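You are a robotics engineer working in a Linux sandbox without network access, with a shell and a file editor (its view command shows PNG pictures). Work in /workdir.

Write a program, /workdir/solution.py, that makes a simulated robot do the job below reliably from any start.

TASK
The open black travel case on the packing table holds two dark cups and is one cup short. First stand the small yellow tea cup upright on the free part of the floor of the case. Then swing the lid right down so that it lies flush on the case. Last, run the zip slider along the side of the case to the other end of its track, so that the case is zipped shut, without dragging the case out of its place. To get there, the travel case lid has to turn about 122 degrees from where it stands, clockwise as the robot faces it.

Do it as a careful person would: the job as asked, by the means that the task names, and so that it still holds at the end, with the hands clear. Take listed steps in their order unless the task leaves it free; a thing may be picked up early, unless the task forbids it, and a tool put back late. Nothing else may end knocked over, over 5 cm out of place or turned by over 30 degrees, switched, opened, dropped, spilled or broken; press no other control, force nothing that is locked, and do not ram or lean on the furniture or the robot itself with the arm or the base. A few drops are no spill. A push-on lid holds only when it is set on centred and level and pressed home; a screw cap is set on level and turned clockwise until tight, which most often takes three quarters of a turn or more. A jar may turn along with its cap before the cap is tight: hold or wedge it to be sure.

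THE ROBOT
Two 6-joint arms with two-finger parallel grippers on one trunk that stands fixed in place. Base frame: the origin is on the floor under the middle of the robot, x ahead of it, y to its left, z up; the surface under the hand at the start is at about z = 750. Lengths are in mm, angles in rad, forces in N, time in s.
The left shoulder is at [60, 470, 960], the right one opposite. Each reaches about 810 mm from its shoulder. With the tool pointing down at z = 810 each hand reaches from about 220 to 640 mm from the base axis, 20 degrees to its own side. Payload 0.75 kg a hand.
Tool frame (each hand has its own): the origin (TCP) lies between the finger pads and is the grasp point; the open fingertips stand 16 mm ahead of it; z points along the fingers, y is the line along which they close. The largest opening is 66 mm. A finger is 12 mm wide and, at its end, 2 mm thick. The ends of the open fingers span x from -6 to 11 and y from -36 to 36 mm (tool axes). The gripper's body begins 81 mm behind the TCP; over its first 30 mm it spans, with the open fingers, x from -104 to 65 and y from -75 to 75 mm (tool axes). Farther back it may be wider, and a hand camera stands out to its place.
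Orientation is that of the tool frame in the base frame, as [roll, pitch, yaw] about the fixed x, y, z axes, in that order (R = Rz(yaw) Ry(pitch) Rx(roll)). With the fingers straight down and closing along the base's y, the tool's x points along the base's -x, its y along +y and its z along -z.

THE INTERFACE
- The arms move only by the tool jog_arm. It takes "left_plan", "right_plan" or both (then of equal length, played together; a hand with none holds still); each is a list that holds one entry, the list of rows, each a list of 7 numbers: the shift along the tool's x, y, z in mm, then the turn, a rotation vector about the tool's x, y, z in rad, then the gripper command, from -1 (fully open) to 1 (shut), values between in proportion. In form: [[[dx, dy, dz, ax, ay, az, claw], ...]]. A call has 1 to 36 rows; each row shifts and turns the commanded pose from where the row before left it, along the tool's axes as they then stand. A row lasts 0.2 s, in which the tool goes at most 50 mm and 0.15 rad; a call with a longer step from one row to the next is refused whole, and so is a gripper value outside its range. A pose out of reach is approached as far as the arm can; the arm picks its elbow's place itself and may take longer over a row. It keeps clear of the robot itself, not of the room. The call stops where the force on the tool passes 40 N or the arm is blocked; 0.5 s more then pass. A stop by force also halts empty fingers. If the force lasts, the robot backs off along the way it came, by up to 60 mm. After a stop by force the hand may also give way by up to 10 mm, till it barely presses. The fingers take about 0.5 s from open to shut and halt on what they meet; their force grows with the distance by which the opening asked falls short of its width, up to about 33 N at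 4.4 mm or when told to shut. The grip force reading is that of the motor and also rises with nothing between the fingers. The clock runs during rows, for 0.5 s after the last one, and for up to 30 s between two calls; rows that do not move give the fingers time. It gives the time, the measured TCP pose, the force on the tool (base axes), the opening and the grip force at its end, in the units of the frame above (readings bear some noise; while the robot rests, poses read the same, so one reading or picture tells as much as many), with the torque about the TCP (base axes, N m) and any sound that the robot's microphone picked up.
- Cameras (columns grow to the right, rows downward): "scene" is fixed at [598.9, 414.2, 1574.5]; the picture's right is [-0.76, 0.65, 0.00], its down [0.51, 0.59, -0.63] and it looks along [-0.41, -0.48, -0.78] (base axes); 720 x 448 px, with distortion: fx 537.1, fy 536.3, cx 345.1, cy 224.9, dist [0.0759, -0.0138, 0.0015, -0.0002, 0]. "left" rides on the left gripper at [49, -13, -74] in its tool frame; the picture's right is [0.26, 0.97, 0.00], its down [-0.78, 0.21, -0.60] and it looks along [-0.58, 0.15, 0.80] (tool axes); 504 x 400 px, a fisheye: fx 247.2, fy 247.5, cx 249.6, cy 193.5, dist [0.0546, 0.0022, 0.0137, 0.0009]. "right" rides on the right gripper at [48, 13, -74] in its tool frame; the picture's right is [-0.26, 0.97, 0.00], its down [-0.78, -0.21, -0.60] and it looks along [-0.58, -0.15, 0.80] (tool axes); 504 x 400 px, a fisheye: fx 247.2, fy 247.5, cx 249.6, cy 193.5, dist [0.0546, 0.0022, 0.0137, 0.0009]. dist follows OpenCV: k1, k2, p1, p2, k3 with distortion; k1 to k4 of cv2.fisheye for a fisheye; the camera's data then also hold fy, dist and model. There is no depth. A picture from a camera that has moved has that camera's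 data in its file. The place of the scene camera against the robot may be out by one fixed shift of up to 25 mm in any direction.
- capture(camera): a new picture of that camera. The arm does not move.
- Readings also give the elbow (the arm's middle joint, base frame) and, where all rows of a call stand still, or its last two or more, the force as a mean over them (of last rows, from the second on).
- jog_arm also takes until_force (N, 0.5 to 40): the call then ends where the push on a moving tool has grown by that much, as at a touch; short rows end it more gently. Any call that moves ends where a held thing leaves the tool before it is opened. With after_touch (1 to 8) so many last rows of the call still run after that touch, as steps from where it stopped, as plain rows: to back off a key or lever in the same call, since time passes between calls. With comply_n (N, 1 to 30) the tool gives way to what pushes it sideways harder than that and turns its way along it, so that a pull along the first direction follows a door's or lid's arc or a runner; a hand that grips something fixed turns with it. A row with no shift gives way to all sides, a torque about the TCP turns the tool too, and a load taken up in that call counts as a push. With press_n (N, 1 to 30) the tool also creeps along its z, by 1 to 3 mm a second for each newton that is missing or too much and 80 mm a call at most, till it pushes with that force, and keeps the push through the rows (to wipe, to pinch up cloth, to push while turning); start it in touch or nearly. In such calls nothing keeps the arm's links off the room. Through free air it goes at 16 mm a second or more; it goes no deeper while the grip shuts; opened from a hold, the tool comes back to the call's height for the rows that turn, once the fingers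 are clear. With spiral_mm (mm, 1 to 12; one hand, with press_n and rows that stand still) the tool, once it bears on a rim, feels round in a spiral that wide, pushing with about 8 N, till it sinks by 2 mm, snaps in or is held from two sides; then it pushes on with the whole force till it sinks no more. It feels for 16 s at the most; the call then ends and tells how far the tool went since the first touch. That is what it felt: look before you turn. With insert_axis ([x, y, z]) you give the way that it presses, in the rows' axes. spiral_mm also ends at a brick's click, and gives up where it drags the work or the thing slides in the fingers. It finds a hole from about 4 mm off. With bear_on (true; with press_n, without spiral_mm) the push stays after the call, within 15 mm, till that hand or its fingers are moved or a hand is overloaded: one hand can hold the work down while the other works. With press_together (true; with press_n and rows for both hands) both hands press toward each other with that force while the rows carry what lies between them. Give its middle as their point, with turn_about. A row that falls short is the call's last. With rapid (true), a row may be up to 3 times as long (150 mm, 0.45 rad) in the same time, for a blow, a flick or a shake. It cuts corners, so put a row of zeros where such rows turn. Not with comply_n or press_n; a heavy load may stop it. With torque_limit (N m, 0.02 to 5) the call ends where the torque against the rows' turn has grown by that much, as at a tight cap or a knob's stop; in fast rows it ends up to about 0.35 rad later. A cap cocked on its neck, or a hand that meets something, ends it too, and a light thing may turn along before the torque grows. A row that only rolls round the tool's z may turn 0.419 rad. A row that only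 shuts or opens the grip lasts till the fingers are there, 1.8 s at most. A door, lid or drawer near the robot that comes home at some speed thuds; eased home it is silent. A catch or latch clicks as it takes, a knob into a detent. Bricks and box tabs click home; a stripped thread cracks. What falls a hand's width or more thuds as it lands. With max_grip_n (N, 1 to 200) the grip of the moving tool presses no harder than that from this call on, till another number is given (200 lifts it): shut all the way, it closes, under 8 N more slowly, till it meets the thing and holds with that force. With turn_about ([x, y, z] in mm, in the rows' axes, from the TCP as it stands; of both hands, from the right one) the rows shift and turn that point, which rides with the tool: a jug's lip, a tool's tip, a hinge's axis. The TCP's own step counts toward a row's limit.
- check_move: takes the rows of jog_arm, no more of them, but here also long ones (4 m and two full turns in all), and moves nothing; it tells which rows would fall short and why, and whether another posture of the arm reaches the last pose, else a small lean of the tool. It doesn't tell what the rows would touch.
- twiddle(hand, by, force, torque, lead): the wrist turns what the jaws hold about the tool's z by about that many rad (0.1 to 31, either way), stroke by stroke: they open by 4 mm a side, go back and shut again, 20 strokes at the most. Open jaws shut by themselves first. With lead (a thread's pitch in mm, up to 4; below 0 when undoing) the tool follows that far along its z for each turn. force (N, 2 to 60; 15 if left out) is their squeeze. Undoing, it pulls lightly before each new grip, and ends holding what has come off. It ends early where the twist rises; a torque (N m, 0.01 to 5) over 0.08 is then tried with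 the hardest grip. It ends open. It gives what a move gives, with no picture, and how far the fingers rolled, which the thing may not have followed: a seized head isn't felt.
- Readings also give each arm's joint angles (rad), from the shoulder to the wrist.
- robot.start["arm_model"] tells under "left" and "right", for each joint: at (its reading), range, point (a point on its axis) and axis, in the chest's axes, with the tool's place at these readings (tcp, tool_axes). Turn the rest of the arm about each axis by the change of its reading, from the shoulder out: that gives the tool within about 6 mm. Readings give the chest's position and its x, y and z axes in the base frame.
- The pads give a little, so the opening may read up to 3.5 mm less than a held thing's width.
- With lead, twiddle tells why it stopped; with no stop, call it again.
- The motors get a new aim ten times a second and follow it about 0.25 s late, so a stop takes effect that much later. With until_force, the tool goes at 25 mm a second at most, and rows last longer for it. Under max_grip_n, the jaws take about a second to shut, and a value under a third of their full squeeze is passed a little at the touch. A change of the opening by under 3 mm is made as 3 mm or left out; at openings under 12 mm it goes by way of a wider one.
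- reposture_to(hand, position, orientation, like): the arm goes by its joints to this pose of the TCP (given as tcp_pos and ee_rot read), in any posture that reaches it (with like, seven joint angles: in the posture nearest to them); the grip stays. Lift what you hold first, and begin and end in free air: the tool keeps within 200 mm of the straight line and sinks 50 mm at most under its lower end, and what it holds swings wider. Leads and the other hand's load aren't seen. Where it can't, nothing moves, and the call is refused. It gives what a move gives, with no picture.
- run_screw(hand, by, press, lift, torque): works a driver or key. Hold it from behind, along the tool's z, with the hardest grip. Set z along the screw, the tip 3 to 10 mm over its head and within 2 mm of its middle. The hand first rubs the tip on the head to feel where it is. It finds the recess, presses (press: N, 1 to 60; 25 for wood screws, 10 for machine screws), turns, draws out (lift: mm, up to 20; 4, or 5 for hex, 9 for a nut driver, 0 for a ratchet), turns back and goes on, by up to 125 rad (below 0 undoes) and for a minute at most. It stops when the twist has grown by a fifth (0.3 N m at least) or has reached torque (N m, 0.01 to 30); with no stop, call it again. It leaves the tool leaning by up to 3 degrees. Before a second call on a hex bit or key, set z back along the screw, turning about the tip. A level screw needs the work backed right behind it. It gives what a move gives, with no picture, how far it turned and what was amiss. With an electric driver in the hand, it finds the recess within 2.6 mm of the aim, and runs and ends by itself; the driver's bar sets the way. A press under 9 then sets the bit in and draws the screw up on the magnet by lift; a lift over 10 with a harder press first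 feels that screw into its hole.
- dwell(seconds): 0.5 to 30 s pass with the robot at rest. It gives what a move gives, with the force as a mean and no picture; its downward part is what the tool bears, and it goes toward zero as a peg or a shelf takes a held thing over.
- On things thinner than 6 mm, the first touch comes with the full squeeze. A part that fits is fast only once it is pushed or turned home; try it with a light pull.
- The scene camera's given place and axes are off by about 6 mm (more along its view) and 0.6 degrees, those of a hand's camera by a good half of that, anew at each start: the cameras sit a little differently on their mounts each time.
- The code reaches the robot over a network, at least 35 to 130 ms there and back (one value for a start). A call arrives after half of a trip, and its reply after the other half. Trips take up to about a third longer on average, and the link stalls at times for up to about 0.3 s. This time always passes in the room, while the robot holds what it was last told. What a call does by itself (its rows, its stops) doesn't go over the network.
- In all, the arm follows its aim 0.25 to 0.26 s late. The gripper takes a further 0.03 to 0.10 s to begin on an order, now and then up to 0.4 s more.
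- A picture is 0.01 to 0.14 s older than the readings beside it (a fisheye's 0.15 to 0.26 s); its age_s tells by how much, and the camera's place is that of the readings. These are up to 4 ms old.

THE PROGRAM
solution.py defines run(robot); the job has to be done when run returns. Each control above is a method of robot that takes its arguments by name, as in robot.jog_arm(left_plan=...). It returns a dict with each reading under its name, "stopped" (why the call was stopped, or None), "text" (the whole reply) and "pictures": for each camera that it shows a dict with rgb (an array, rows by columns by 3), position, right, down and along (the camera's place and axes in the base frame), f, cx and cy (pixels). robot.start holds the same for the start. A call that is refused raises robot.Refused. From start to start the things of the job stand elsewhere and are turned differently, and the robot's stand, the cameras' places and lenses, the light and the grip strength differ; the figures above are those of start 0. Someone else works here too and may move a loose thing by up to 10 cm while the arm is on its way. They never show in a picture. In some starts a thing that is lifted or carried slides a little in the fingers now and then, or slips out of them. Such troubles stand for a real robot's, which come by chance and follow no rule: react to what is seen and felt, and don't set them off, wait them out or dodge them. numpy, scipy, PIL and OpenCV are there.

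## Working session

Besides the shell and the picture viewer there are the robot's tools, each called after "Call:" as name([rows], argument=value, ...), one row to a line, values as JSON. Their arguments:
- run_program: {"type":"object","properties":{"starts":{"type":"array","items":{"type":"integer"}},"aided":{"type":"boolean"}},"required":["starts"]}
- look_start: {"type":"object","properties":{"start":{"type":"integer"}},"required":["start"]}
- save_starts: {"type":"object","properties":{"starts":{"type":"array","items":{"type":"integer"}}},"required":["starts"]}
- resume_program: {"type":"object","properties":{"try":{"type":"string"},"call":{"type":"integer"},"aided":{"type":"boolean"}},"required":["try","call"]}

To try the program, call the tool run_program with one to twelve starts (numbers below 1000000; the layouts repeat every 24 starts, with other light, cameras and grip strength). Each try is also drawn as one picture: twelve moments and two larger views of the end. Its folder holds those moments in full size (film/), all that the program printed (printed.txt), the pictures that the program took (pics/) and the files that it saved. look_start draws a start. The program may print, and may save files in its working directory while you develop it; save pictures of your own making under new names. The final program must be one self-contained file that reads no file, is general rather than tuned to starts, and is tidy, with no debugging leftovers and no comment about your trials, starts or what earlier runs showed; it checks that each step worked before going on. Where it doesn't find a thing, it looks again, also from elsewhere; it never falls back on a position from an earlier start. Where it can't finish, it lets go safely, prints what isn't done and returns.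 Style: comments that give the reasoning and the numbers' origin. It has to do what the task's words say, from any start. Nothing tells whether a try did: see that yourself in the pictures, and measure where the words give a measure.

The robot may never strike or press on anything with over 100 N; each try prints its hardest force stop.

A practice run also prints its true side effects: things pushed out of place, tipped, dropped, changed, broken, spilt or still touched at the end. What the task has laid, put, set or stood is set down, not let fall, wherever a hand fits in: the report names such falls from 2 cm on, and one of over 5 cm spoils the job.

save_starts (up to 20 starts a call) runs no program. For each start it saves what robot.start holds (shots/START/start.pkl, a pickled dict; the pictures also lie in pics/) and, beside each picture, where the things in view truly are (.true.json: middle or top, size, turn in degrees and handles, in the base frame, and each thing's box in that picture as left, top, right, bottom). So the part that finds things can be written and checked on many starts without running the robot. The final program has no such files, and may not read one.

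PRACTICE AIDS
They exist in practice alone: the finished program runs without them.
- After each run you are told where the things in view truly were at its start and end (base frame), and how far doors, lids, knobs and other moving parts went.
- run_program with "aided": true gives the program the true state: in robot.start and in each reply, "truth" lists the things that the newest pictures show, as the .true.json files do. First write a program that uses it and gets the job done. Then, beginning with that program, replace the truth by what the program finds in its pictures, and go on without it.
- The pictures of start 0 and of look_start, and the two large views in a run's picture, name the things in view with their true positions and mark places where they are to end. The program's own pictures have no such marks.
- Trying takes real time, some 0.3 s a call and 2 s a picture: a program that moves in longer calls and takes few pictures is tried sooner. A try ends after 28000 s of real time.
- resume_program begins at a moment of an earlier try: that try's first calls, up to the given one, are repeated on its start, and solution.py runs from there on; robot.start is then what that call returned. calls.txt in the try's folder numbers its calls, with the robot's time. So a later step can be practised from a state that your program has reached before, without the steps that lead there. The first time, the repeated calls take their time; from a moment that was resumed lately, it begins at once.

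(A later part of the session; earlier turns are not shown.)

```bash
cd /workdir; cat > tools_list.py <<'E'
import json,sys,pickle,glob
for s in range(24):
    try: T=json.load(open(f'shots/{s}/pics/000_scene.true.json'))['things']
    except: continue
    d=pickle.load(open(f'shots/{s}/start.pkl','rb'))
    print('==',s, d['left_tcp_pos'], d['right_tcp_pos'], d['pictures']['scene']['position'], d['chest position'])
    for t in T:
        if 'button' in t['name']: continue
        print('  ',{k:v for k,v in t.items() if k not in('box','tilt','moves')})
E
python3 tools_list.py; python3 -c "
import pickle
d=pickle.load(open('shots/0/start.pkl','rb'))
for k,v in d.items():
    if k=='pictures': print({c:{a:(b if a!='rgb' else b.shape) for a,b in p.items()} for c,p in v.items()})
    else: print(k,v)
"
```

```text
== 0 [264.8, 117.3, 1100.1] [278.0, -81.8, 1099.5] [ 598.9  414.2 1574.5] [0.1, 0.1, 960.0]
   {'name': 'tea cup', 'centre': [307.0, -224.0, 767.0], 'size': [60.0, 60.0, 34.0], 'yaw': 27.0, 'foot_top_z': [750.0, 784.0]}
   {'name': 'travel case', 'top': [400.0, 50.0, 755.0], 'size': [120.0, 150.0], 'yaw': 1.0}
   {'name': 'travel case lid', 'centre': [399.0, 245.0, 868.0], 'handles': [[400.0, 288.0, 967.0]], 'axis': [-1.0, 0.0, 0.0], 'pivot': [400.0, 158.0, 797.0], 'now': 125.0, 'shut_open': [0.0, 125.0]}
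   {'name': 'zip slider', 'centre': [301.0, 5.0, 798.0], 'handles': [[292.0, 5.0, 797.0]], 'axis': [0.0, -1.0, 0.0], 'now': 95.0, 'shut_open': [0.0, 95.0]}
   {'name': 'tea cup', 'centre': [368.0, 90.0, 771.0], 'size': [54.0, 54.0, 31.0], 'yaw': 1.0, 'foot_top_z': [755.0, 786.0]}
   {'name': 'travel case', 'centre': [400.0, 50.0, 773.0], 'size': [179.0, 215.0, 46.0], 'yaw': 0.0, 'foot_top_z': [750.0, 796.0]}
   {'name': 'tea cup', 'centre': [432.0, 85.0, 771.0], 'size': [54.0, 54.0, 31.0], 'yaw': 1.0, 'foot_top_z': [755.0, 786.0]}
   {'name': 'tea dish', 'centre': [530.0, -190.0, 759.0], 'size': [104.0, 104.0, 18.0], 'yaw': -90.0, 'foot_top_z': [750.0, 768.0]}
== 1 [275.4, 223.5, 1141.6] [283.7, -61.8, 1098.6] [ 700.6   61.  1608.7] [-0.0, -0.1, 960.1]
   {'name': 'tea cup', 'centre': [292.0, -127.0, 767.0], 'size': [60.0, 60.0, 34.0], 'yaw': -29.0, 'foot_top_z': [750.0, 784.0]}
   {'name': 'travel case', 'top': [400.0, 100.0, 755.0], 'size': [120.0, 150.0], 'yaw': 1.0}
   {'name': 'travel case lid', 'centre': [399.0, 295.0, 868.0], 'handles': [[400.0, 338.0, 967.0]], 'axis': [-1.0, 0.0, 0.0], 'pivot': [400.0, 208.0, 797.0], 'now': 125.0, 'shut_open': [0.0, 125.0]}
   {'name': 'zip slider', 'centre': [301.0, 55.0, 798.0], 'handles': [[292.0, 55.0, 797.0]], 'axis': [0.0, -1.0, 0.0], 'now': 95.0, 'shut_open': [0.0, 95.0]}
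   {'name': 'travel case', 'centre': [400.0, 100.0, 773.0], 'size': [179.0, 215.0, 46.0], 'yaw': 0.0, 'foot_top_z': [750.0, 796.0]}
   {'name': 'tea cup', 'centre': [368.0, 140.0, 771.0], 'size': [54.0, 54.0, 31.0], 'yaw': 1.0, 'foot_top_z': [755.0, 786.0]}
   {'name': 'tea cup', 'centre': [432.0, 135.0, 771.0], 'size': [54.0, 54.0, 31.0], 'yaw': 1.0, 'foot_top_z': [755.0, 786.0]}
   {'name': 'tea dish', 'centre': [530.0, -140.0, 759.0], 'size': [104.0, 104.0, 18.0], 'yaw': -90.0, 'foot_top_z': [750.0, 768.0]}
   {'name': 'dial', 'centre': [530.0, 350.0, 798.0], 'axis': [0.0, 0.0, -1.0], 'pivot': [530.0, 350.0, 789.0], 'now': 0.0, 'shut_open': [0.0, 355.0]}
== 2 [323.6, 266.0, 1131.2] [287.6, -38.1, 1098.6] [-128.9  336.3 1672.9] [0.1, -0.2, 960.2]
   {'name': 'tea cup', 'centre': [395.0, -221.0, 767.0], 'size': [60.0, 60.0, 34.0], 'yaw': 43.0, 'foot_top_z': [750.0, 784.0]}
   {'name': 'travel case', 'top': [400.0, 100.0, 755.0], 'size': [120.0, 150.0], 'yaw': 1.0}
   {'name': 'travel case lid', 'centre': [399.0, 295.0, 868.0], 'handles': [[400.0, 338.0, 967.0]], 'axis': [-1.0, 0.0, 0.0], 'pivot': [400.0, 207.0, 797.0], 'now': 125.0, 'shut_open': [0.0, 125.0]}
   {'name': 'zip slider', 'centre': [301.0, 55.0, 798.0], 'handles': [[293.0, 55.0, 797.0]], 'axis': [0.0, -1.0, 0.0], 'now': 95.0, 'shut_open': [0.0, 95.0]}
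   {'name': 'travel case', 'centre': [400.0, 100.0, 773.0], 'size': [179.0, 215.0, 46.0], 'yaw': 0.0, 'foot_top_z': [750.0, 796.0]}
   {'name': 'tea cup', 'centre': [368.0, 140.0, 771.0], 'size': [54.0, 54.0, 31.0], 'yaw': 1.0, 'foot_top_z': [755.0, 786.0]}
   {'name': 'tea cup', 'centre': [432.0, 135.0, 771.0], 'size': [54.0, 54.0, 31.0], 'yaw': 1.0, 'foot_top_z': [755.0, 786.0]}
   {'name': 'dial', 'centre': [530.0, 350.0, 798.0], 'axis': [0.0, 0.0, -1.0], 'pivot': [530.0, 350.0, 789.0], 'now': 0.0, 'shut_open': [0.0, 355.0]}
   {'name': 'tea timer', 'centre': [530.0, 350.0, 767.0], 'size': [62.0, 62.0, 34.0], 'yaw': -90.0, 'foot_top_z': [750.0, 784.0]}
   {'name': 'tea dish', 'centre': [530.0, -140.0, 759.0], 'size': [104.0, 104.0, 18.0], 'yaw': -90.0, 'foot_top_z': [750.0, 768.0]}
== 3 [303.3, 183.4, 1100.8] [283.6, -62.7, 1098.9] [ 942.5   67.1 1389.8] [0.0, 0.1, 960.1]
   {'name': 'tea cup', 'centre': [376.0, -205.0, 767.0], 'size': [60.0, 60.0, 34.0], 'yaw': 83.0, 'foot_top_z': [750.0, 784.0]}
   {'name': 'travel case', 'top': [400.0, 50.0, 755.0], 'size': [120.0, 150.0], 'yaw': 1.0}
   {'name': 'travel case lid', 'centre': [399.0, 245.0, 868.0], 'handles': [[400.0, 288.0, 967.0]], 'axis': [-1.0, 0.0, 0.0], 'pivot': [400.0, 157.0, 797.0], 'now': 125.0, 'shut_open': [0.0, 125.0]}
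   {'name': 'zip slider', 'centre': [301.0, 5.0, 798.0], 'handles': [[293.0, 5.0, 797.0]], 'axis': [0.0, -1.0, 0.0], 'now': 95.0, 'shut_open': [0.0, 95.0]}
   {'name': 'tea cup', 'centre': [368.0, 90.0, 771.0], 'size': [54.0, 54.0, 31.0], 'yaw': 1.0, 'foot_top_z': [755.0, 786.0]}
   {'name': 'travel case', 'centre': [400.0, 50.0, 773.0], 'size': [179.0, 215.0, 46.0], 'yaw': 0.0, 'foot_top_z': [750.0, 796.0]}
   {'name': 'tea cup', 'centre': [432.0, 85.0, 771.0], 'size': [54.0, 54.0, 31.0], 'yaw': 1.0, 'foot_top_z': [755.0, 786.0]}
   {'name': 'dial', 'centre': [530.0, 300.0, 798.0], 'axis': [0.0, 0.0, -1.0], 'pivot': [530.0, 300.0, 789.0], 'now': 0.0, 'shut_open': [0.0, 355.0]}
   {'name': 'tea dish', 'centre': [530.0, -190.0, 759.0], 'size': [104.0, 104.0, 18.0], 'yaw': -90.0, 'foot_top_z': [750.0, 768.0]}
== 4 [260.9, 126.3, 1099.8] [269.8, -106.3, 1099.3] [1158.6   -6.5 1750.8] [0.1, 0.1, 960.1]
   {'name': 'tea cup', 'centre': [376.0, -228.0, 767.0], 'size': [60.0, 60.0, 34.0], 'yaw': 153.0, 'foot_top_z': [750.0, 784.0]}
   {'name': 'travel case', 'top': [450.0, 50.0, 755.0], 'size': [120.0, 150.0], 'yaw': 1.0}
   {'name': 'travel case lid', 'centre': [449.0, 245.0, 868.0], 'handles': [[450.0, 288.0, 967.0]], 'axis': [-1.0, 0.0, 0.0], 'pivot': [450.0, 158.0, 797.0], 'now': 125.0, 'shut_open': [0.0, 125.0]}
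   {'name': 'zip slider', 'centre': [351.0, 5.0, 798.0], 'handles': [[342.0, 5.0, 797.0]], 'axis': [0.0, -1.0, 0.0], 'now': 95.0, 'shut_open': [0.0, 95.0]}
   {'name': 'tea cup', 'centre': [418.0, 90.0, 771.0], 'size': [54.0, 54.0, 31.0], 'yaw': 1.0, 'foot_top_z': [755.0, 786.0]}
   {'name': 'travel case', 'centre': [450.0, 50.0, 773.0], 'size': [179.0, 215.0, 46.0], 'yaw': 0.0, 'foot_top_z': [750.0, 796.0]}
   {'name': 'tea cup', 'centre': [482.0, 85.0, 771.0], 'size': [54.0, 54.0, 31.0], 'yaw': 1.0, 'foot_top_z': [755.0, 786.0]}
== 5 [310.2, 172.1, 1135.8] [283.3, -63.6, 1098.8] [1186.7  162.5 1680.3] [-0.1, 0.2, 960.2]
   {'name': 'tea cup', 'centre': [393.0, -232.0, 767.0], 'size': [60.0, 60.0, 34.0], 'yaw': 26.0, 'foot_top_z': [750.0, 784.0]}
   {'name': 'travel case', 'top': [400.0, 50.0, 755.0], 'size': [120.0, 150.0], 'yaw': 1.0}
   {'name': 'travel case lid', 'centre': [399.0, 245.0, 868.0], 'handles': [[400.0, 288.0, 967.0]], 'axis': [-1.0, 0.0, 0.0], 'pivot': [400.0, 157.0, 797.0], 'now': 125.0, 'shut_open': [0.0, 125.0]}
   {'name': 'zip slider', 'centre': [301.0, 5.0, 798.0], 'handles': [[293.0, 5.0, 797.0]], 'axis': [0.0, -1.0, 0.0], 'now': 95.0, 'shut_open': [0.0, 95.0]}
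   {'name': 'travel case', 'centre': [400.0, 50.0, 773.0], 'size': [179.0, 215.0, 46.0], 'yaw': 0.0, 'foot_top_z': [750.0, 796.0]}
   {'name': 'tea cup', 'centre': [368.0, 90.0, 771.0], 'size': [54.0, 54.0, 31.0], 'yaw': 1.0, 'foot_top_z': [755.0, 786.0]}
   {'name': 'tea cup', 'centre': [432.0, 85.0, 771.0], 'size': [54.0, 54.0, 31.0], 'yaw': 1.0, 'foot_top_z': [755.0, 786.0]}
   {'name': 'dial', 'centre': [530.0, 300.0, 798.0], 'axis': [0.0, 0.0, -1.0], 'pivot': [530.0, 300.0, 789.0], 'now': 0.0, 'shut_open': [0.0, 355.0]}
   {'name': 'tea dish', 'centre': [530.0, -190.0, 759.0], 'size': [104.0, 104.0, 18.0], 'yaw': -90.0, 'foot_top_z': [750.0, 768.0]}
   {'name': 'tea timer', 'centre': [530.0, 300.0, 767.0], 'size': [62.0, 62.0, 34.0], 'yaw': -90.0, 'foot_top_z': [750.0, 784.0]}
== 6 [261.2, 126.0, 1099.9] [271.0, -104.5, 1099.5] [1205.   271.1 1590.1] [-0.1, -0.0, 959.8]
   {'name': 'tea cup', 'centre': [305.0, -135.0, 767.0], 'size': [60.0, 60.0, 34.0], 'yaw': 172.0, 'foot_top_z': [750.0, 784.0]}
   {'name': 'travel case', 'top': [450.0, 50.0, 755.0], 'size': [120.0, 150.0], 'yaw': 1.0}
   {'name': 'travel case lid', 'centre': [449.0, 245.0, 868.0], 'handles': [[450.0, 288.0, 967.0]], 'axis': [-1.0, 0.0, 0.0], 'pivot': [450.0, 157.0, 797.0], 'now': 125.0, 'shut_open': [0.0, 125.0]}
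   {'name': 'zip slider', 'centre': [351.0, 5.0, 798.0], 'handles': [[343.0, 5.0, 797.0]], 'axis': [0.0, -1.0, 0.0], 'now': 95.0, 'shut_open': [0.0, 95.0]}
   {'name': 'tea cup', 'centre': [418.0, 90.0, 771.0], 'size': [54.0, 54.0, 31.0], 'yaw': 1.0, 'foot_top_z': [755.0, 786.0]}
   {'name': 'travel case', 'centre': [450.0, 50.0, 773.0], 'size': [179.0, 215.0, 46.0], 'yaw': 0.0, 'foot_top_z': [750.0, 796.0]}
   {'name': 'tea cup', 'centre': [482.0, 85.0, 771.0], 'size': [54.0, 54.0, 31.0], 'yaw': 1.0, 'foot_top_z': [755.0, 786.0]}
== 7 [332.2, 255.1, 1100.6] [300.6, -470.2, 1158.3] [ 749.1  115.  1673.7] [0.1, -0.3, 960.0]
   {'name': 'tea cup', 'centre': [290.0, -176.0, 767.0], 'size': [60.0, 60.0, 34.0], 'yaw': -75.0, 'foot_top_z': [750.0, 784.0]}
   {'name': 'travel case', 'top': [400.0, 100.0, 755.0], 'size': [120.0, 150.0], 'yaw': 1.0}
   {'name': 'travel case lid', 'centre': [399.0, 295.0, 868.0], 'handles': [[400.0, 338.0, 967.0]], 'axis': [-1.0, 0.0, 0.0], 'pivot': [400.0, 208.0, 797.0], 'now': 125.0, 'shut_open': [0.0, 125.0]}
   {'name': 'zip slider', 'centre': [301.0, 55.0, 798.0], 'handles': [[292.0, 55.0, 797.0]], 'axis': [0.0, -1.0, 0.0], 'now': 95.0, 'shut_open': [0.0, 95.0]}
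   {'name': 'tea cup', 'centre': [368.0, 140.0, 771.0], 'size': [54.0, 54.0, 31.0], 'yaw': 1.0, 'foot_top_z': [755.0, 786.0]}
   {'name': 'tea cup', 'centre': [432.0, 135.0, 771.0], 'size': [54.0, 54.0, 31.0], 'yaw': 1.0, 'foot_top_z': [755.0, 786.0]}
   {'name': 'dial', 'centre': [530.0, 350.0, 798.0], 'axis': [0.0, 0.0, -1.0], 'pivot': [530.0, 350.0, 789.0], 'now': 0.0, 'shut_open': [0.0, 355.0]}
   {'name': 'travel case', 'centre': [400.0, 100.0, 773.0], 'size': [179.0, 215.0, 46.0], 'yaw': 0.0, 'foot_top_z': [750.0, 796.0]}
   {'name': 'tea timer', 'centre': [530.0, 350.0, 767.0], 'size': [62.0, 62.0, 34.0], 'yaw': -90.0, 'foot_top_z': [750.0, 784.0]}
   {'name': 'small gift box lid', 'centre': [560.0, -470.0, 837.0], 'size': [200.0, 150.0, 26.0], 'yaw': -88.0, 'foot_top_z': [824.0, 850.0]}
== 8 [304.3, 181.7, 1100.2] [277.7, -81.7, 1099.7] [1190.   127.6 1615.2] [0.1, -0.2, 960.1]
   {'name': 'tea cup', 'centre': [386.0, -138.0, 767.0], 'size': [60.0, 60.0, 34.0], 'yaw': 89.0, 'foot_top_z': [750.0, 784.0]}
   {'name': 'travel case', 'top': [400.0, 50.0, 755.0], 'size': [120.0, 150.0], 'yaw': 1.0}
   {'name': 'travel case lid', 'centre': [399.0, 245.0, 868.0], 'handles': [[400.0, 288.0, 967.0]], 'axis': [-1.0, 0.0, 0.0], 'pivot': [400.0, 157.0, 797.0], 'now': 125.0, 'shut_open': [0.0, 125.0]}
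   {'name': 'zip slider', 'centre': [301.0, 5.0, 798.0], 'handles': [[293.0, 5.0, 797.0]], 'axis': [0.0, -1.0, 0.0], 'now': 95.0, 'shut_open': [0.0, 95.0]}
   {'name': 'tea cup', 'centre': [368.0, 90.0, 771.0], 'size': [54.0, 54.0, 31.0], 'yaw': 1.0, 'foot_top_z': [755.0, 786.0]}
   {'name': 'tea cup', 'centre': [432.0, 85.0, 771.0], 'size': [54.0, 54.0, 31.0], 'yaw': 1.0, 'foot_top_z': [755.0, 786.0]}
   {'name': 'travel case', 'centre': [400.0, 50.0, 773.0], 'size': [179.0, 215.0, 46.0], 'yaw': 0.0, 'foot_top_z': [750.0, 796.0]}
   {'name': 'dial', 'centre': [530.0, 300.0, 798.0], 'axis': [0.0, 0.0, -1.0], 'pivot': [530.0, 300.0, 789.0], 'now': 0.0, 'shut_open': [0.0, 355.0]}
   {'name': 'tea timer', 'centre': [530.0, 300.0, 767.0], 'size': [62.0, 62.0, 34.0], 'yaw': -90.0, 'foot_top_z': [750.0, 784.0]}
   {'name': 'tea dish', 'centre': [530.0, -190.0, 759.0], 'size': [104.0, 104.0, 18.0], 'yaw': -90.0, 'foot_top_z': [750.0, 768.0]}
== 9 [261.7, 126.0, 1100.0] [279.4, -78.5, 1098.9] [ 933.7  -19.3 1467.7] [-0.1, -0.1, 960.0]
   {'name': 'tea cup', 'centre': [405.0, -251.0, 767.0], 'size': [60.0, 60.0, 34.0], 'yaw': -109.0, 'foot_top_z': [750.0, 784.0]}
   {'name': 'travel case', 'top': [400.0, 50.0, 755.0], 'size': [120.0, 150.0], 'yaw': 1.0}
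   {'name': 'travel case lid', 'centre': [399.0, 245.0, 868.0], 'handles': [[400.0, 288.0, 967.0]], 'axis': [-1.0, 0.0, 0.0], 'pivot': [400.0, 157.0, 797.0], 'now': 125.0, 'shut_open': [0.0, 125.0]}
   {'name': 'zip slider', 'centre': [301.0, 5.0, 798.0], 'handles': [[293.0, 5.0, 797.0]], 'axis': [0.0, -1.0, 0.0], 'now': 95.0, 'shut_open': [0.0, 95.0]}
   {'name': 'tea cup', 'centre': [368.0, 90.0, 771.0], 'size': [54.0, 54.0, 31.0], 'yaw': 1.0, 'foot_top_z': [755.0, 786.0]}
   {'name': 'travel case', 'centre': [400.0, 50.0, 773.0], 'size': [179.0, 215.0, 46.0], 'yaw': 0.0, 'foot_top_z': [750.0, 796.0]}
   {'name': 'tea cup', 'centre': [432.0, 85.0, 771.0], 'size': [54.0, 54.0, 31.0], 'yaw': 1.0, 'foot_top_z': [755.0, 786.0]}
   {'name': 'tea dish', 'centre': [530.0, -190.0, 759.0], 'size': [104.0, 104.0, 18.0], 'yaw': -90.0, 'foot_top_z': [750.0, 768.0]}
   {'name': 'dial', 'centre': [530.0, 300.0, 798.0], 'axis': [0.0, 0.0, -1.0], 'pivot': [530.0, 300.0, 789.0], 'now': 0.0, 'shut_open': [0.0, 355.0]}
== 10 [259.3, 130.0, 1137.2] [275.3, -92.3, 1099.5] [ 814.1  -60.5 1512.5] [0.1, -0.2, 959.9]
   {'name': 'tea cup', 'centre': [357.0, -178.0, 767.0], 'size': [60.0, 60.0, 34.0], 'yaw': 157.0, 'foot_top_z': [750.0, 784.0]}
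   {'name': 'travel case', 'top': [350.0, 50.0, 755.0], 'size': [120.0, 150.0], 'yaw': 1.0}
   {'name': 'travel case lid', 'centre': [349.0, 245.0, 868.0], 'handles': [[350.0, 288.0, 967.0]], 'axis': [-1.0, 0.0, 0.0], 'pivot': [350.0, 157.0, 797.0], 'now': 125.0, 'shut_open': [0.0, 125.0]}
   {'name': 'zip slider', 'centre': [251.0, 5.0, 798.0], 'handles': [[243.0, 5.0, 797.0]], 'axis': [0.0, -1.0, 0.0], 'now': 95.0, 'shut_open': [0.0, 95.0]}
   {'name': 'travel case', 'centre': [350.0, 50.0, 773.0], 'size': [179.0, 215.0, 46.0], 'yaw': 0.0, 'foot_top_z': [750.0, 796.0]}
   {'name': 'tea cup', 'centre': [318.0, 90.0, 771.0], 'size': [54.0, 54.0, 31.0], 'yaw': 1.0, 'foot_top_z': [755.0, 786.0]}
   {'name': 'tea cup', 'centre': [382.0, 85.0, 771.0], 'size': [54.0, 54.0, 31.0], 'yaw': 1.0, 'foot_top_z': [755.0, 786.0]}
   {'name': 'tea dish', 'centre': [480.0, -190.0, 759.0], 'size': [104.0, 104.0, 18.0], 'yaw': -90.0, 'foot_top_z': [750.0, 768.0]}
   {'name': 'dial', 'centre': [480.0, 300.0, 798.0], 'axis': [0.0, 0.0, -1.0], 'pivot': [480.0, 300.0, 789.0], 'now': 0.0, 'shut_open': [0.0, 355.0]}
== 11 [347.3, 346.7, 1101.6] [300.4, -470.8, 1158.2] [ 531.7 -611.6 1591.1] [0.0, -0.1, 960.0]
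   {'name': 'tea cup', 'centre': [255.0, -44.0, 767.0], 'size': [60.0, 60.0, 34.0], 'yaw': -179.0, 'foot_top_z': [750.0, 784.0]}
   {'name': 'travel case', 'top': [400.0, 100.0, 755.0], 'size': [120.0, 150.0], 'yaw': 1.0}
   {'name': 'travel case lid', 'centre': [399.0, 295.0, 868.0], 'handles': [[400.0, 338.0, 967.0]], 'axis': [-1.0, 0.0, 0.0], 'pivot': [400.0, 208.0, 797.0], 'now': 125.0, 'shut_open': [0.0, 125.0]}
< truncated lines 114-161 >
...re': [351.0, 5.0, 798.0], 'handles': [[342.0, 5.0, 797.0]], 'axis': [0.0, -1.0, 0.0], 'now': 95.0, 'shut_open': [0.0, 95.0]}
   {'name': 'tea cup', 'centre': [418.0, 90.0, 771.0], 'size': [54.0, 54.0, 31.0], 'yaw': 1.0, 'foot_top_z': [755.0, 786.0]}
   {'name': 'tea cup', 'centre': [482.0, 85.0, 771.0], 'size': [54.0, 54.0, 31.0], 'yaw': 1.0, 'foot_top_z': [755.0, 786.0]}
   {'name': 'travel case', 'centre': [450.0, 50.0, 773.0], 'size': [179.0, 215.0, 46.0], 'yaw': 0.0, 'foot_top_z': [750.0, 796.0]}
   {'name': 'dial', 'centre': [580.0, 300.0, 798.0], 'axis': [0.0, 0.0, -1.0], 'pivot': [580.0, 300.0, 789.0], 'now': 0.0, 'shut_open': [0.0, 355.0]}
   {'name': 'tea timer', 'centre': [580.0, 300.0, 767.0], 'size': [62.0, 62.0, 34.0], 'yaw': -90.0, 'foot_top_z': [750.0, 784.0]}
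== 17 [307.1, 177.3, 1100.3] [277.2, -85.5, 1099.6] [ 852.4  282.9 1462.3] [-0.0, 0.1, 960.1]
   {'name': 'tea cup', 'centre': [413.0, -155.0, 767.0], 'size': [60.0, 60.0, 34.0], 'yaw': 1.0, 'foot_top_z': [750.0, 784.0]}
   {'name': 'travel case', 'top': [400.0, 50.0, 755.0], 'size': [120.0, 150.0], 'yaw': 1.0}
   {'name': 'travel case lid', 'centre': [399.0, 245.0, 868.0], 'handles': [[400.0, 288.0, 967.0]], 'axis': [-1.0, 0.0, 0.0], 'pivot': [400.0, 158.0, 797.0], 'now': 125.0, 'shut_open': [0.0, 125.0]}
   {'name': 'zip slider', 'centre': [301.0, 5.0, 798.0], 'handles': [[292.0, 5.0, 797.0]], 'axis': [0.0, -1.0, 0.0], 'now': 95.0, 'shut_open': [0.0, 95.0]}
   {'name': 'tea cup', 'centre': [368.0, 90.0, 771.0], 'size': [54.0, 54.0, 31.0], 'yaw': 1.0, 'foot_top_z': [755.0, 786.0]}
   {'name': 'tea cup', 'centre': [432.0, 85.0, 771.0], 'size': [54.0, 54.0, 31.0], 'yaw': 1.0, 'foot_top_z': [755.0, 786.0]}
   {'name': 'travel case', 'centre': [400.0, 50.0, 773.0], 'size': [179.0, 215.0, 46.0], 'yaw': 0.0, 'foot_top_z': [750.0, 796.0]}
   {'name': 'tea dish', 'centre': [530.0, -190.0, 759.0], 'size': [104.0, 104.0, 18.0], 'yaw': -90.0, 'foot_top_z': [750.0, 768.0]}
== 18 [311.2, 169.0, 1100.3] [278.7, -80.0, 1099.2] [ 804.6  171.4 1440.9] [0.1, 0.0, 960.1]
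   {'name': 'tea cup', 'centre': [245.0, -116.0, 767.0], 'size': [60.0, 60.0, 34.0], 'yaw': -54.0, 'foot_top_z': [750.0, 784.0]}
   {'name': 'travel case', 'top': [350.0, 50.0, 755.0], 'size': [120.0, 150.0], 'yaw': 1.0}
   {'name': 'travel case lid', 'centre': [349.0, 245.0, 868.0], 'handles': [[350.0, 288.0, 967.0]], 'axis': [-1.0, 0.0, 0.0], 'pivot': [350.0, 158.0, 797.0], 'now': 125.0, 'shut_open': [0.0, 125.0]}
   {'name': 'zip slider', 'centre': [251.0, 5.0, 798.0], 'handles': [[242.0, 5.0, 797.0]], 'axis': [0.0, -1.0, 0.0], 'now': 95.0, 'shut_open': [0.0, 95.0]}
   {'name': 'tea cup', 'centre': [318.0, 90.0, 771.0], 'size': [54.0, 54.0, 31.0], 'yaw': 1.0, 'foot_top_z': [755.0, 786.0]}
   {'name': 'tea cup', 'centre': [382.0, 85.0, 771.0], 'size': [54.0, 54.0, 31.0], 'yaw': 1.0, 'foot_top_z': [755.0, 786.0]}
   {'name': 'travel case', 'centre': [350.0, 50.0, 773.0], 'size': [179.0, 215.0, 46.0], 'yaw': 0.0, 'foot_top_z': [750.0, 796.0]}
   {'name': 'tea dish', 'centre': [480.0, -190.0, 759.0], 'size': [104.0, 104.0, 18.0], 'yaw': -90.0, 'foot_top_z': [750.0, 768.0]}
   {'name': 'clay teapot lid', 'centre': [631.0, 113.0, 807.0], 'size': [42.0, 42.0, 27.0], 'yaw': -90.0, 'foot_top_z': [794.0, 821.0]}
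   {'name': 'cork stopper', 'centre': [660.0, 184.0, 816.0], 'size': [50.0, 50.0, 19.0], 'yaw': -90.0, 'foot_top_z': [806.0, 825.0]}
== 19 [315.2, 275.2, 1101.0] [289.1, -29.0, 1098.9] [ 751.8  107.9 1663.5] [0.0, -0.1, 960.0]
   {'name': 'tea cup', 'centre': [423.0, -190.0, 767.0], 'size': [60.0, 60.0, 34.0], 'yaw': -145.0, 'foot_top_z': [750.0, 784.0]}
   {'name': 'travel case', 'top': [400.0, 100.0, 755.0], 'size': [120.0, 150.0], 'yaw': 1.0}
   {'name': 'travel case lid', 'centre': [399.0, 295.0, 868.0], 'handles': [[400.0, 338.0, 967.0]], 'axis': [-1.0, 0.0, 0.0], 'pivot': [400.0, 207.0, 797.0], 'now': 125.0, 'shut_open': [0.0, 125.0]}
   {'name': 'zip slider', 'centre': [301.0, 55.0, 798.0], 'handles': [[293.0, 55.0, 797.0]], 'axis': [0.0, -1.0, 0.0], 'now': 95.0, 'shut_open': [0.0, 95.0]}
   {'name': 'tea cup', 'centre': [368.0, 140.0, 771.0], 'size': [54.0, 54.0, 31.0], 'yaw': 1.0, 'foot_top_z': [755.0, 786.0]}
   {'name': 'travel case', 'centre': [400.0, 100.0, 773.0], 'size': [179.0, 215.0, 46.0], 'yaw': 0.0, 'foot_top_z': [750.0, 796.0]}
   {'name': 'tea cup', 'centre': [432.0, 135.0, 771.0], 'size': [54.0, 54.0, 31.0], 'yaw': 1.0, 'foot_top_z': [755.0, 786.0]}
   {'name': 'dial', 'centre': [530.0, 350.0, 798.0], 'axis': [0.0, 0.0, -1.0], 'pivot': [530.0, 350.0, 789.0], 'now': 0.0, 'shut_open': [0.0, 355.0]}
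   {'name': 'tea dish', 'centre': [530.0, -140.0, 759.0], 'size': [104.0, 104.0, 18.0], 'yaw': -90.0, 'foot_top_z': [750.0, 768.0]}
== 20 [306.3, 178.5, 1099.7] [273.5, -97.1, 1098.8] [ 679.5  225.5 1606.1] [-0.2, 0.1, 960.1]
   {'name': 'tea cup', 'centre': [253.0, -100.0, 767.0], 'size': [60.0, 60.0, 34.0], 'yaw': -43.0, 'foot_top_z': [750.0, 784.0]}
   {'name': 'travel case', 'top': [400.0, 50.0, 755.0], 'size': [120.0, 150.0], 'yaw': 1.0}
   {'name': 'travel case lid', 'centre': [399.0, 245.0, 868.0], 'handles': [[400.0, 288.0, 967.0]], 'axis': [-1.0, 0.0, 0.0], 'pivot': [400.0, 157.0, 797.0], 'now': 125.0, 'shut_open': [0.0, 125.0]}
   {'name': 'zip slider', 'centre': [301.0, 5.0, 798.0], 'handles': [[293.0, 5.0, 797.0]], 'axis': [0.0, -1.0, 0.0], 'now': 95.0, 'shut_open': [0.0, 95.0]}
   {'name': 'tea cup', 'centre': [368.0, 90.0, 771.0], 'size': [54.0, 54.0, 31.0], 'yaw': 1.0, 'foot_top_z': [755.0, 786.0]}
   {'name': 'tea cup', 'centre': [432.0, 85.0, 771.0], 'size': [54.0, 54.0, 31.0], 'yaw': 1.0, 'foot_top_z': [755.0, 786.0]}
   {'name': 'travel case', 'centre': [400.0, 50.0, 773.0], 'size': [179.0, 215.0, 46.0], 'yaw': 0.0, 'foot_top_z': [750.0, 796.0]}
   {'name': 'tea dish', 'centre': [530.0, -190.0, 759.0], 'size': [104.0, 104.0, 18.0], 'yaw': -90.0, 'foot_top_z': [750.0, 768.0]}
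== 21 [307.3, 176.7, 1100.8] [281.9, -67.6, 1099.1] [1200.4 -131.5 1585. ] [0.1, 0.2, 959.9]
   {'name': 'tea cup', 'centre': [357.0, -230.0, 767.0], 'size': [60.0, 60.0, 34.0], 'yaw': 5.0, 'foot_top_z': [750.0, 784.0]}
   {'name': 'travel case', 'top': [350.0, 50.0, 755.0], 'size': [120.0, 150.0], 'yaw': 1.0}
   {'name': 'travel case lid', 'centre': [349.0, 245.0, 868.0], 'handles': [[350.0, 288.0, 967.0]], 'axis': [-1.0, 0.0, 0.0], 'pivot': [350.0, 157.0, 797.0], 'now': 125.0, 'shut_open': [0.0, 125.0]}
   {'name': 'zip slider', 'centre': [251.0, 5.0, 798.0], 'handles': [[243.0, 5.0, 797.0]], 'axis': [0.0, -1.0, 0.0], 'now': 95.0, 'shut_open': [0.0, 95.0]}
   {'name': 'tea cup', 'centre': [318.0, 90.0, 771.0], 'size': [54.0, 54.0, 31.0], 'yaw': 1.0, 'foot_top_z': [755.0, 786.0]}
   {'name': 'tea cup', 'centre': [382.0, 85.0, 771.0], 'size': [54.0, 54.0, 31.0], 'yaw': 1.0, 'foot_top_z': [755.0, 786.0]}
   {'name': 'travel case', 'centre': [350.0, 50.0, 773.0], 'size': [179.0, 215.0, 46.0], 'yaw': 0.0, 'foot_top_z': [750.0, 796.0]}
   {'name': 'dial', 'centre': [480.0, 300.0, 798.0], 'axis': [0.0, 0.0, -1.0], 'pivot': [480.0, 300.0, 789.0], 'now': 0.0, 'shut_open': [0.0, 355.0]}
   {'name': 'tea timer', 'centre': [480.0, 300.0, 767.0], 'size': [62.0, 62.0, 34.0], 'yaw': -90.0, 'foot_top_z': [750.0, 784.0]}
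   {'name': 'tea dish', 'centre': [480.0, -190.0, 759.0], 'size': [104.0, 104.0, 18.0], 'yaw': -90.0, 'foot_top_z': [750.0, 768.0]}
   {'name': 'clay teapot lid', 'centre': [632.0, 112.0, 807.0], 'size': [42.0, 42.0, 27.0], 'yaw': -90.0, 'foot_top_z': [794.0, 821.0]}
== 22 [308.6, 175.3, 1099.8] [280.7, -72.9, 1098.7] [ 723.9 -172.4 1552.9] [0.2, -0.0, 959.9]
   {'name': 'tea cup', 'centre': [325.0, -177.0, 767.0], 'size': [60.0, 60.0, 34.0], 'yaw': 158.0, 'foot_top_z': [750.0, 784.0]}
   {'name': 'travel case', 'top': [350.0, 50.0, 755.0], 'size': [120.0, 150.0], 'yaw': 1.0}
   {'name': 'travel case lid', 'centre': [349.0, 245.0, 868.0], 'handles': [[350.0, 288.0, 967.0]], 'axis': [-1.0, 0.0, 0.0], 'pivot': [350.0, 158.0, 797.0], 'now': 125.0, 'shut_open': [0.0, 125.0]}
   {'name': 'zip slider', 'centre': [251.0, 5.0, 798.0], 'handles': [[242.0, 5.0, 797.0]], 'axis': [0.0, -1.0, 0.0], 'now': 95.0, 'shut_open': [0.0, 95.0]}
   {'name': 'tea cup', 'centre': [318.0, 90.0, 771.0], 'size': [54.0, 54.0, 31.0], 'yaw': 1.0, 'foot_top_z': [755.0, 786.0]}
   {'name': 'tea cup', 'centre': [382.0, 85.0, 771.0], 'size': [54.0, 54.0, 31.0], 'yaw': 1.0, 'foot_top_z': [755.0, 786.0]}
   {'name': 'travel case', 'centre': [350.0, 50.0, 773.0], 'size': [179.0, 215.0, 46.0], 'yaw': 0.0, 'foot_top_z': [750.0, 796.0]}
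   {'name': 'dial', 'centre': [480.0, 300.0, 798.0], 'axis': [0.0, 0.0, -1.0], 'pivot': [480.0, 300.0, 789.0], 'now': 0.0, 'shut_open': [0.0, 355.0]}
   {'name': 'tea timer', 'centre': [480.0, 300.0, 767.0], 'size': [62.0, 62.0, 34.0], 'yaw': -90.0, 'foot_top_z': [750.0, 784.0]}
   {'name': 'tea dish', 'centre': [480.0, -190.0, 759.0], 'size': [104.0, 104.0, 18.0], 'yaw': -90.0, 'foot_top_z': [750.0, 768.0]}
   {'name': 'clay teapot lid', 'centre': [631.0, 113.0, 807.0], 'size': [42.0, 42.0, 27.0], 'yaw': -90.0, 'foot_top_z': [794.0, 821.0]}
   {'name': 'cork stopper', 'centre': [660.0, 184.0, 816.0], 'size': [50.0, 50.0, 19.0], 'yaw': -90.0, 'foot_top_z': [806.0, 825.0]}
== 23 [413.0, 429.3, 1101.0] [300.7, -469.8, 1158.2] [ 497.7 -470.2 1753.2] [-0.1, 0.0, 960.2]
   {'name': 'tea cup', 'centre': [310.0, -71.0, 767.0], 'size': [60.0, 60.0, 34.0], 'yaw': -77.0, 'foot_top_z': [750.0, 784.0]}
   {'name': 'travel case', 'top': [350.0, 100.0, 755.0], 'size': [120.0, 150.0], 'yaw': 1.0}
   {'name': 'travel case lid', 'centre': [349.0, 295.0, 868.0], 'handles': [[350.0, 338.0, 967.0]], 'axis': [-1.0, 0.0, 0.0], 'pivot': [350.0, 208.0, 797.0], 'now': 125.0, 'shut_open': [0.0, 125.0]}
   {'name': 'zip slider', 'centre': [251.0, 55.0, 798.0], 'handles': [[242.0, 55.0, 797.0]], 'axis': [0.0, -1.0, 0.0], 'now': 95.0, 'shut_open': [0.0, 95.0]}
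   {'name': 'dial', 'centre': [480.0, 350.0, 798.0], 'axis': [0.0, 0.0, -1.0], 'pivot': [480.0, 350.0, 789.0], 'now': 0.0, 'shut_open': [0.0, 355.0]}
   {'name': 'tea timer', 'centre': [480.0, 350.0, 767.0], 'size': [62.0, 62.0, 34.0], 'yaw': -90.0, 'foot_top_z': [750.0, 784.0]}
   {'name': 'small gift box lid', 'centre': [510.0, -470.0, 837.0], 'size': [200.0, 150.0, 26.0], 'yaw': -88.0, 'foot_top_z': [824.0, 850.0]}
   {'name': 'tea scale', 'centre': [550.0, 520.0, 759.0], 'size': [170.0, 220.0, 18.0], 'yaw': -90.0, 'foot_top_z': [750.0, 768.0]}
   {'name': 'teaspoon', 'centre': [495.0, 640.0, 757.0], 'size': [140.0, 29.0, 14.0], 'yaw': 0.0, 'foot_top_z': [750.0, 764.0], 'handles': [[476.0, 640.0, 757.0]]}
   {'name': 'cork stopper', 'centre': [660.0, 234.0, 816.0], 'size': [50.0, 50.0, 19.0], 'yaw': -90.0, 'foot_top_z': [806.0, 825.0]}
   {'name': 'small gift box', 'centre': [510.0, -470.0, 798.0], 'size': [192.0, 142.0, 96.0], 'yaw': -88.0, 'foot_top_z': [750.0, 846.0]}
   {'name': 'tea cup', 'centre': [382.0, 135.0, 771.0], 'size': [54.0, 54.0, 31.0], 'yaw': 1.0, 'foot_top_z': [755.0, 786.0]}
stopped None
text clock: 0.0
left_tcp_pos: [264.8, 117.3, 1100.1]
left_ee_rot: [3.133, -0.007, 3.141]
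left_force: [-0.1, 1.5, -0.7]
left_wrist_torque: [-0.03, -0.05, -0.02]
left_opening: 65.9
left_finger_force: 0.2
left_joint angles: [1.044, 0.192, 0.0, 1.19, 0.002, 1.772, 1.044]
left_elbow: [118.0, 370.0, 1242.9]
right_tcp_pos: [278.0, -81.8, 1099.5]
right_ee_rot: [-3.131, -0.005, -3.142]
right_force: [-0.1, 0.0, 0.8]
right_wrist_torque: [0.03, 0.02, 0.06]
right_opening: 65.9
right_finger_force: 0.2
right_joint angles: [1.059, 0.346, 0.0, 0.965, 0.0, 1.843, 1.058]
right_elbow: [137.1, -332.9, 1222.2]
chest position: [0.1, 0.1, 960.0]
chest axes: [[1.0, 0.0, 0.0], [0.0, 1.0, 0.0], [0.0, 0.0, 1.0]]
clock 0.0
left_tcp_pos [264.8, 117.3, 1100.1]
left_ee_rot [3.133, -0.007, 3.141]
left_force [-0.1, 1.5, -0.7]
left_wrist_torque [-0.03, -0.05, -0.02]
left_opening 65.9
left_finger_force 0.2
left_joint angles [1.044, 0.192, 0.0, 1.19, 0.002, 1.772, 1.044]
left_elbow [118.0, 370.0, 1242.9]
right_tcp_pos [278.0, -81.8, 1099.5]
right_ee_rot [-3.131, -0.005, -3.142]
right_force [-0.1, 0.0, 0.8]
right_wrist_torque [0.03, 0.02, 0.06]
right_opening 65.9
right_finger_force 0.2
right_joint angles [1.059, 0.346, 0.0, 0.965, 0.0, 1.843, 1.058]
right_elbow [137.1, -332.9, 1222.2]
chest position [0.1, 0.1, 960.0]
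chest axes [[1.0, 0.0, 0.0], [0.0, 1.0, 0.0], [0.0, 0.0, 1.0]]
{'scene': {'position': array([ 598.9,  414.2, 1574.5]), 'right': array([-0.7581,  0.6521,  0.    ]), 'down': array([ 0.5079,  0.5905, -0.6272]), 'along': array([-0.409 , -0.4755, -0.7789]), 'f': 537.1, 'cx': 345.1, 'cy': 224.9, 'fy': 536.3, 'dist': array([ 0.0759, -0.0138,  0.0015, -0.0002,  0.    ]), 'model': 'radial', 'age_s': 0.024, 'rgb': (448, 720, 3)}, 'right': {'position': array([ 229.6,  -67.3, 1173.5]), 'right': array([ 0.2538,  0.9672, -0.0123]), 'down': array([ 0.7797, -0.197 ,  0.5944]), 'along': array([ 0.5725, -0.1604, -0.804 ]), 'f': 247.2, 'cx': 249.6, 'cy': 193.5, 'fy': 247.5, 'dist': array([0.0546, 0.0022, 0.0137, 0.0009]), 'model': 'fisheye', 'age_s': 0.201, 'rgb': (400, 504, 3)}, 'left': {'position': array([ 215.7,  104.2, 1174.8]), 'right': array([-0.2585,  0.966 ,  0.0092]), 'down': array([0.7795, 0.2028, 0.5926]), 'along': array([ 0.5706,  0.1604, -0.8055]), 'f': 247.2, 'cx': 249.6, 'cy': 193.5, 'fy': 247.5, 'dist': array([0.0546, 0.0022, 0.0137, 0.0009]), 'model': 'fisheye', 'age_s': 0.25, 'rgb': (400, 504, 3)}}
arm_model {'left': {'at': [1.04353, 0.19146, 0.0, 1.18979, 0.00244, 1.77168, 1.04371], 'range': [[-3.05433, 3.05433], [-1.81514, 1.22173], [0.0, 0.0], [0.03491, 3.10669], [-3.05433, 3.05433], [-1.8326, 2.19911], [-3.05433, 3.05433]], 'point': [[60.0, 470.0, -48.0], [60.0, 470.0, 0.0], [60.0, 470.0, 0.0], [118.1, 370.1, 283.2], [217.0, 200.4, 320.9], [266.4, 115.5, 339.7], [265.6, 116.4, 235.0]], 'axis': [[0.0, 0.0, -1.0], [0.8642, 0.5031, 0.0], [0.0, 0.0, 0.0], [0.8642, 0.5031, 0.0], [-0.4941, 0.8487, -0.1885], [0.8644, 0.5027, -0.0023], [0.0077, -0.0086, 0.9999]], 'slides': [False, False, False, False, False, False, False], 'tcp': [264.9, 117.2, 140.0], 'tool_axes': [[-1.0, -0.0004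, 0.0069], [-0.0004, 1.0, 0.0086], [-0.0069, 0.0086, -0.9999]]}, 'right': {'at': [1.05889, 0.34575, 0.0, 0.96517, 0.00087, 1.84272, 1.05784], 'range': [[-3.05433, 3.05433], [-1.81514, 1.22173], [0.0, 0.0], [0.03491, 3.10669], [-3.05433, 3.05433], [-1.8326, 2.19911], [-3.05433, 3.05433]], 'point': [[60.0, -470.0, -48.1], [60.0, -470.0, 0.0], [60.0, -470.0, 0.0], [137.2, -332.5, 262.1], [231.9, -164.0, 313.5], [279.3, -79.8, 339.2], [278.6, -80.8, 234.4]], 'axis': [[0.0, 0.0, 1.0], [-0.8718, 0.4898, 0.0], [0.0, 0.0, 0.0], [-0.8718, 0.4898, 0.0], [0.4734, 0.8425, 0.257], [-0.8719, 0.4896, 0.0008], [-0.0066, -0.0102, -0.9999]], 'slides': [False, False, False, False, False, False, False], 'tcp': [278.0, -81.8, 139.4], 'tool_axes': [[-1.0, -0.0004, 0.0058], [-0.0005, 0.9999, -0.0102], [-0.0058, -0.0102, -0.9999]]}}
```

```bash
cd /workdir; cat > tools_list.py <<'E'
import json,sys,pickle,glob
import numpy as np, cv2
ims=[]
for s in range(24):
    T=json.load(open(f'shots/{s}/pics/000_scene.true.json'))['things']
    d=pickle.load(open(f'shots/{s}/start.pkl','rb'))
    cup=[t for t in T if t['name']=='tea cup' and t['size'][0]==60]
    case=[t for t in T if t['name']=='travel case' and 'centre' in t]
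    print(s, cup[0]['centre'] if cup else None, case[0]['centre'], case[0]['yaw'], d['left_tcp_pos'], d['right_tcp_pos'], d['pictures']['scene']['position'])
    im=d['pictures']['scene']['rgb'][:,:,::-1].copy()
    cv2.putText(im,str(s),(10,30),0,1,(0,255,255),2)
    ims.append(im)
for k in range(4):
    a=ims[k*6:k*6+6]
    cv2.imwrite(f'pics/scenes{k}.png',np.vstack([np.hstack(a[i*2:i*2+2]) for i in range(3)]))
E
python3 tools_list.py
```

```text
0 [307.0, -224.0, 767.0] [400.0, 50.0, 773.0] 0.0 [264.8, 117.3, 1100.1] [278.0, -81.8, 1099.5] [ 598.9  414.2 1574.5]
1 [292.0, -127.0, 767.0] [400.0, 100.0, 773.0] 0.0 [275.4, 223.5, 1141.6] [283.7, -61.8, 1098.6] [ 700.6   61.  1608.7]
2 [395.0, -221.0, 767.0] [400.0, 100.0, 773.0] 0.0 [323.6, 266.0, 1131.2] [287.6, -38.1, 1098.6] [-128.9  336.3 1672.9]
3 [376.0, -205.0, 767.0] [400.0, 50.0, 773.0] 0.0 [303.3, 183.4, 1100.8] [283.6, -62.7, 1098.9] [ 942.5   67.1 1389.8]
4 [376.0, -228.0, 767.0] [450.0, 50.0, 773.0] 0.0 [260.9, 126.3, 1099.8] [269.8, -106.3, 1099.3] [1158.6   -6.5 1750.8]
5 [393.0, -232.0, 767.0] [400.0, 50.0, 773.0] 0.0 [310.2, 172.1, 1135.8] [283.3, -63.6, 1098.8] [1186.7  162.5 1680.3]
6 [305.0, -135.0, 767.0] [450.0, 50.0, 773.0] 0.0 [261.2, 126.0, 1099.9] [271.0, -104.5, 1099.5] [1205.   271.1 1590.1]
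7 [290.0, -176.0, 767.0] [400.0, 100.0, 773.0] 0.0 [332.2, 255.1, 1100.6] [300.6, -470.2, 1158.3] [ 749.1  115.  1673.7]
8 [386.0, -138.0, 767.0] [400.0, 50.0, 773.0] 0.0 [304.3, 181.7, 1100.2] [277.7, -81.7, 1099.7] [1190.   127.6 1615.2]
9 [405.0, -251.0, 767.0] [400.0, 50.0, 773.0] 0.0 [261.7, 126.0, 1100.0] [279.4, -78.5, 1098.9] [ 933.7  -19.3 1467.7]
10 [357.0, -178.0, 767.0] [350.0, 50.0, 773.0] 0.0 [259.3, 130.0, 1137.2] [275.3, -92.3, 1099.5] [ 814.1  -60.5 1512.5]
11 [255.0, -44.0, 767.0] [400.0, 100.0, 773.0] 0.0 [347.3, 346.7, 1101.6] [300.4, -470.8, 1158.2] [ 531.7 -611.6 1591.1]
12 [344.0, -301.0, 767.0] [450.0, 50.0, 773.0] 0.0 [261.6, 125.0, 1100.5] [273.5, -95.8, 1100.0] [ 874.7 -374.7 1456.4]
13 [273.0, -246.0, 767.0] [400.0, 100.0, 773.0] 0.0 [298.5, 191.0, 1100.1] [277.9, -84.0, 1099.0] [ 661.2  435.2 1548.9]
14 [349.0, -235.0, 767.0] [450.0, 50.0, 773.0] 0.0 [300.2, 188.7, 1100.2] [278.3, -81.6, 1099.6] [ 792.7 -281.7 1542.3]
15 [378.0, -287.0, 767.0] [400.0, 50.0, 773.0] 0.0 [266.0, 116.0, 1099.6] [274.5, -94.5, 1099.3] [ 866.1  112.3 1533.2]
16 [457.0, -175.0, 767.0] [450.0, 50.0, 773.0] 0.0 [316.1, 160.6, 1100.7] [279.7, -77.4, 1098.9] [1285.7   66.1 1587.9]
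17 [413.0, -155.0, 767.0] [400.0, 50.0, 773.0] 0.0 [307.1, 177.3, 1100.3] [277.2, -85.5, 1099.6] [ 852.4  282.9 1462.3]
18 [245.0, -116.0, 767.0] [350.0, 50.0, 773.0] 0.0 [311.2, 169.0, 1100.3] [278.7, -80.0, 1099.2] [ 804.6  171.4 1440.9]
19 [423.0, -190.0, 767.0] [400.0, 100.0, 773.0] 0.0 [315.2, 275.2, 1101.0] [289.1, -29.0, 1098.9] [ 751.8  107.9 1663.5]
20 [253.0, -100.0, 767.0] [400.0, 50.0, 773.0] 0.0 [306.3, 178.5, 1099.7] [273.5, -97.1, 1098.8] [ 679.5  225.5 1606.1]
21 [357.0, -230.0, 767.0] [350.0, 50.0, 773.0] 0.0 [307.3, 176.7, 1100.8] [281.9, -67.6, 1099.1] [1200.4 -131.5 1585. ]
22 [325.0, -177.0, 767.0] [350.0, 50.0, 773.0] 0.0 [308.6, 175.3, 1099.8] [280.7, -72.9, 1098.7] [ 723.9 -172.4 1552.9]Traceback (most recent call last):
  File "/workdir/tools_list.py", line 9, in <module>
    print(s, cup[0]['centre'] if cup else None, case[0]['centre'], case[0]['yaw'], d['left_tcp_pos'], d['right_tcp_pos'], d['pictures']['scene']['position'])
                                                ~~~~^^^
IndexError: list index out of range
```

View /workdir/pics/scenes0.png

```text
The path /workdir/pics/scenes0.png does not exist. Please provide a valid path.
```

```bash
cd /workdir; sed -i "s/case\[0\]\['centre'\], case\[0\]\['yaw'\],/case[0]['centre'] if case else None,/" tools_list.py; python3 tools_list.py | tail -1
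```

```text
23 [310.0, -71.0, 767.0] None [413.0, 429.3, 1101.0] [300.7, -469.8, 1158.2] [ 497.7 -470.2 1753.2]
```

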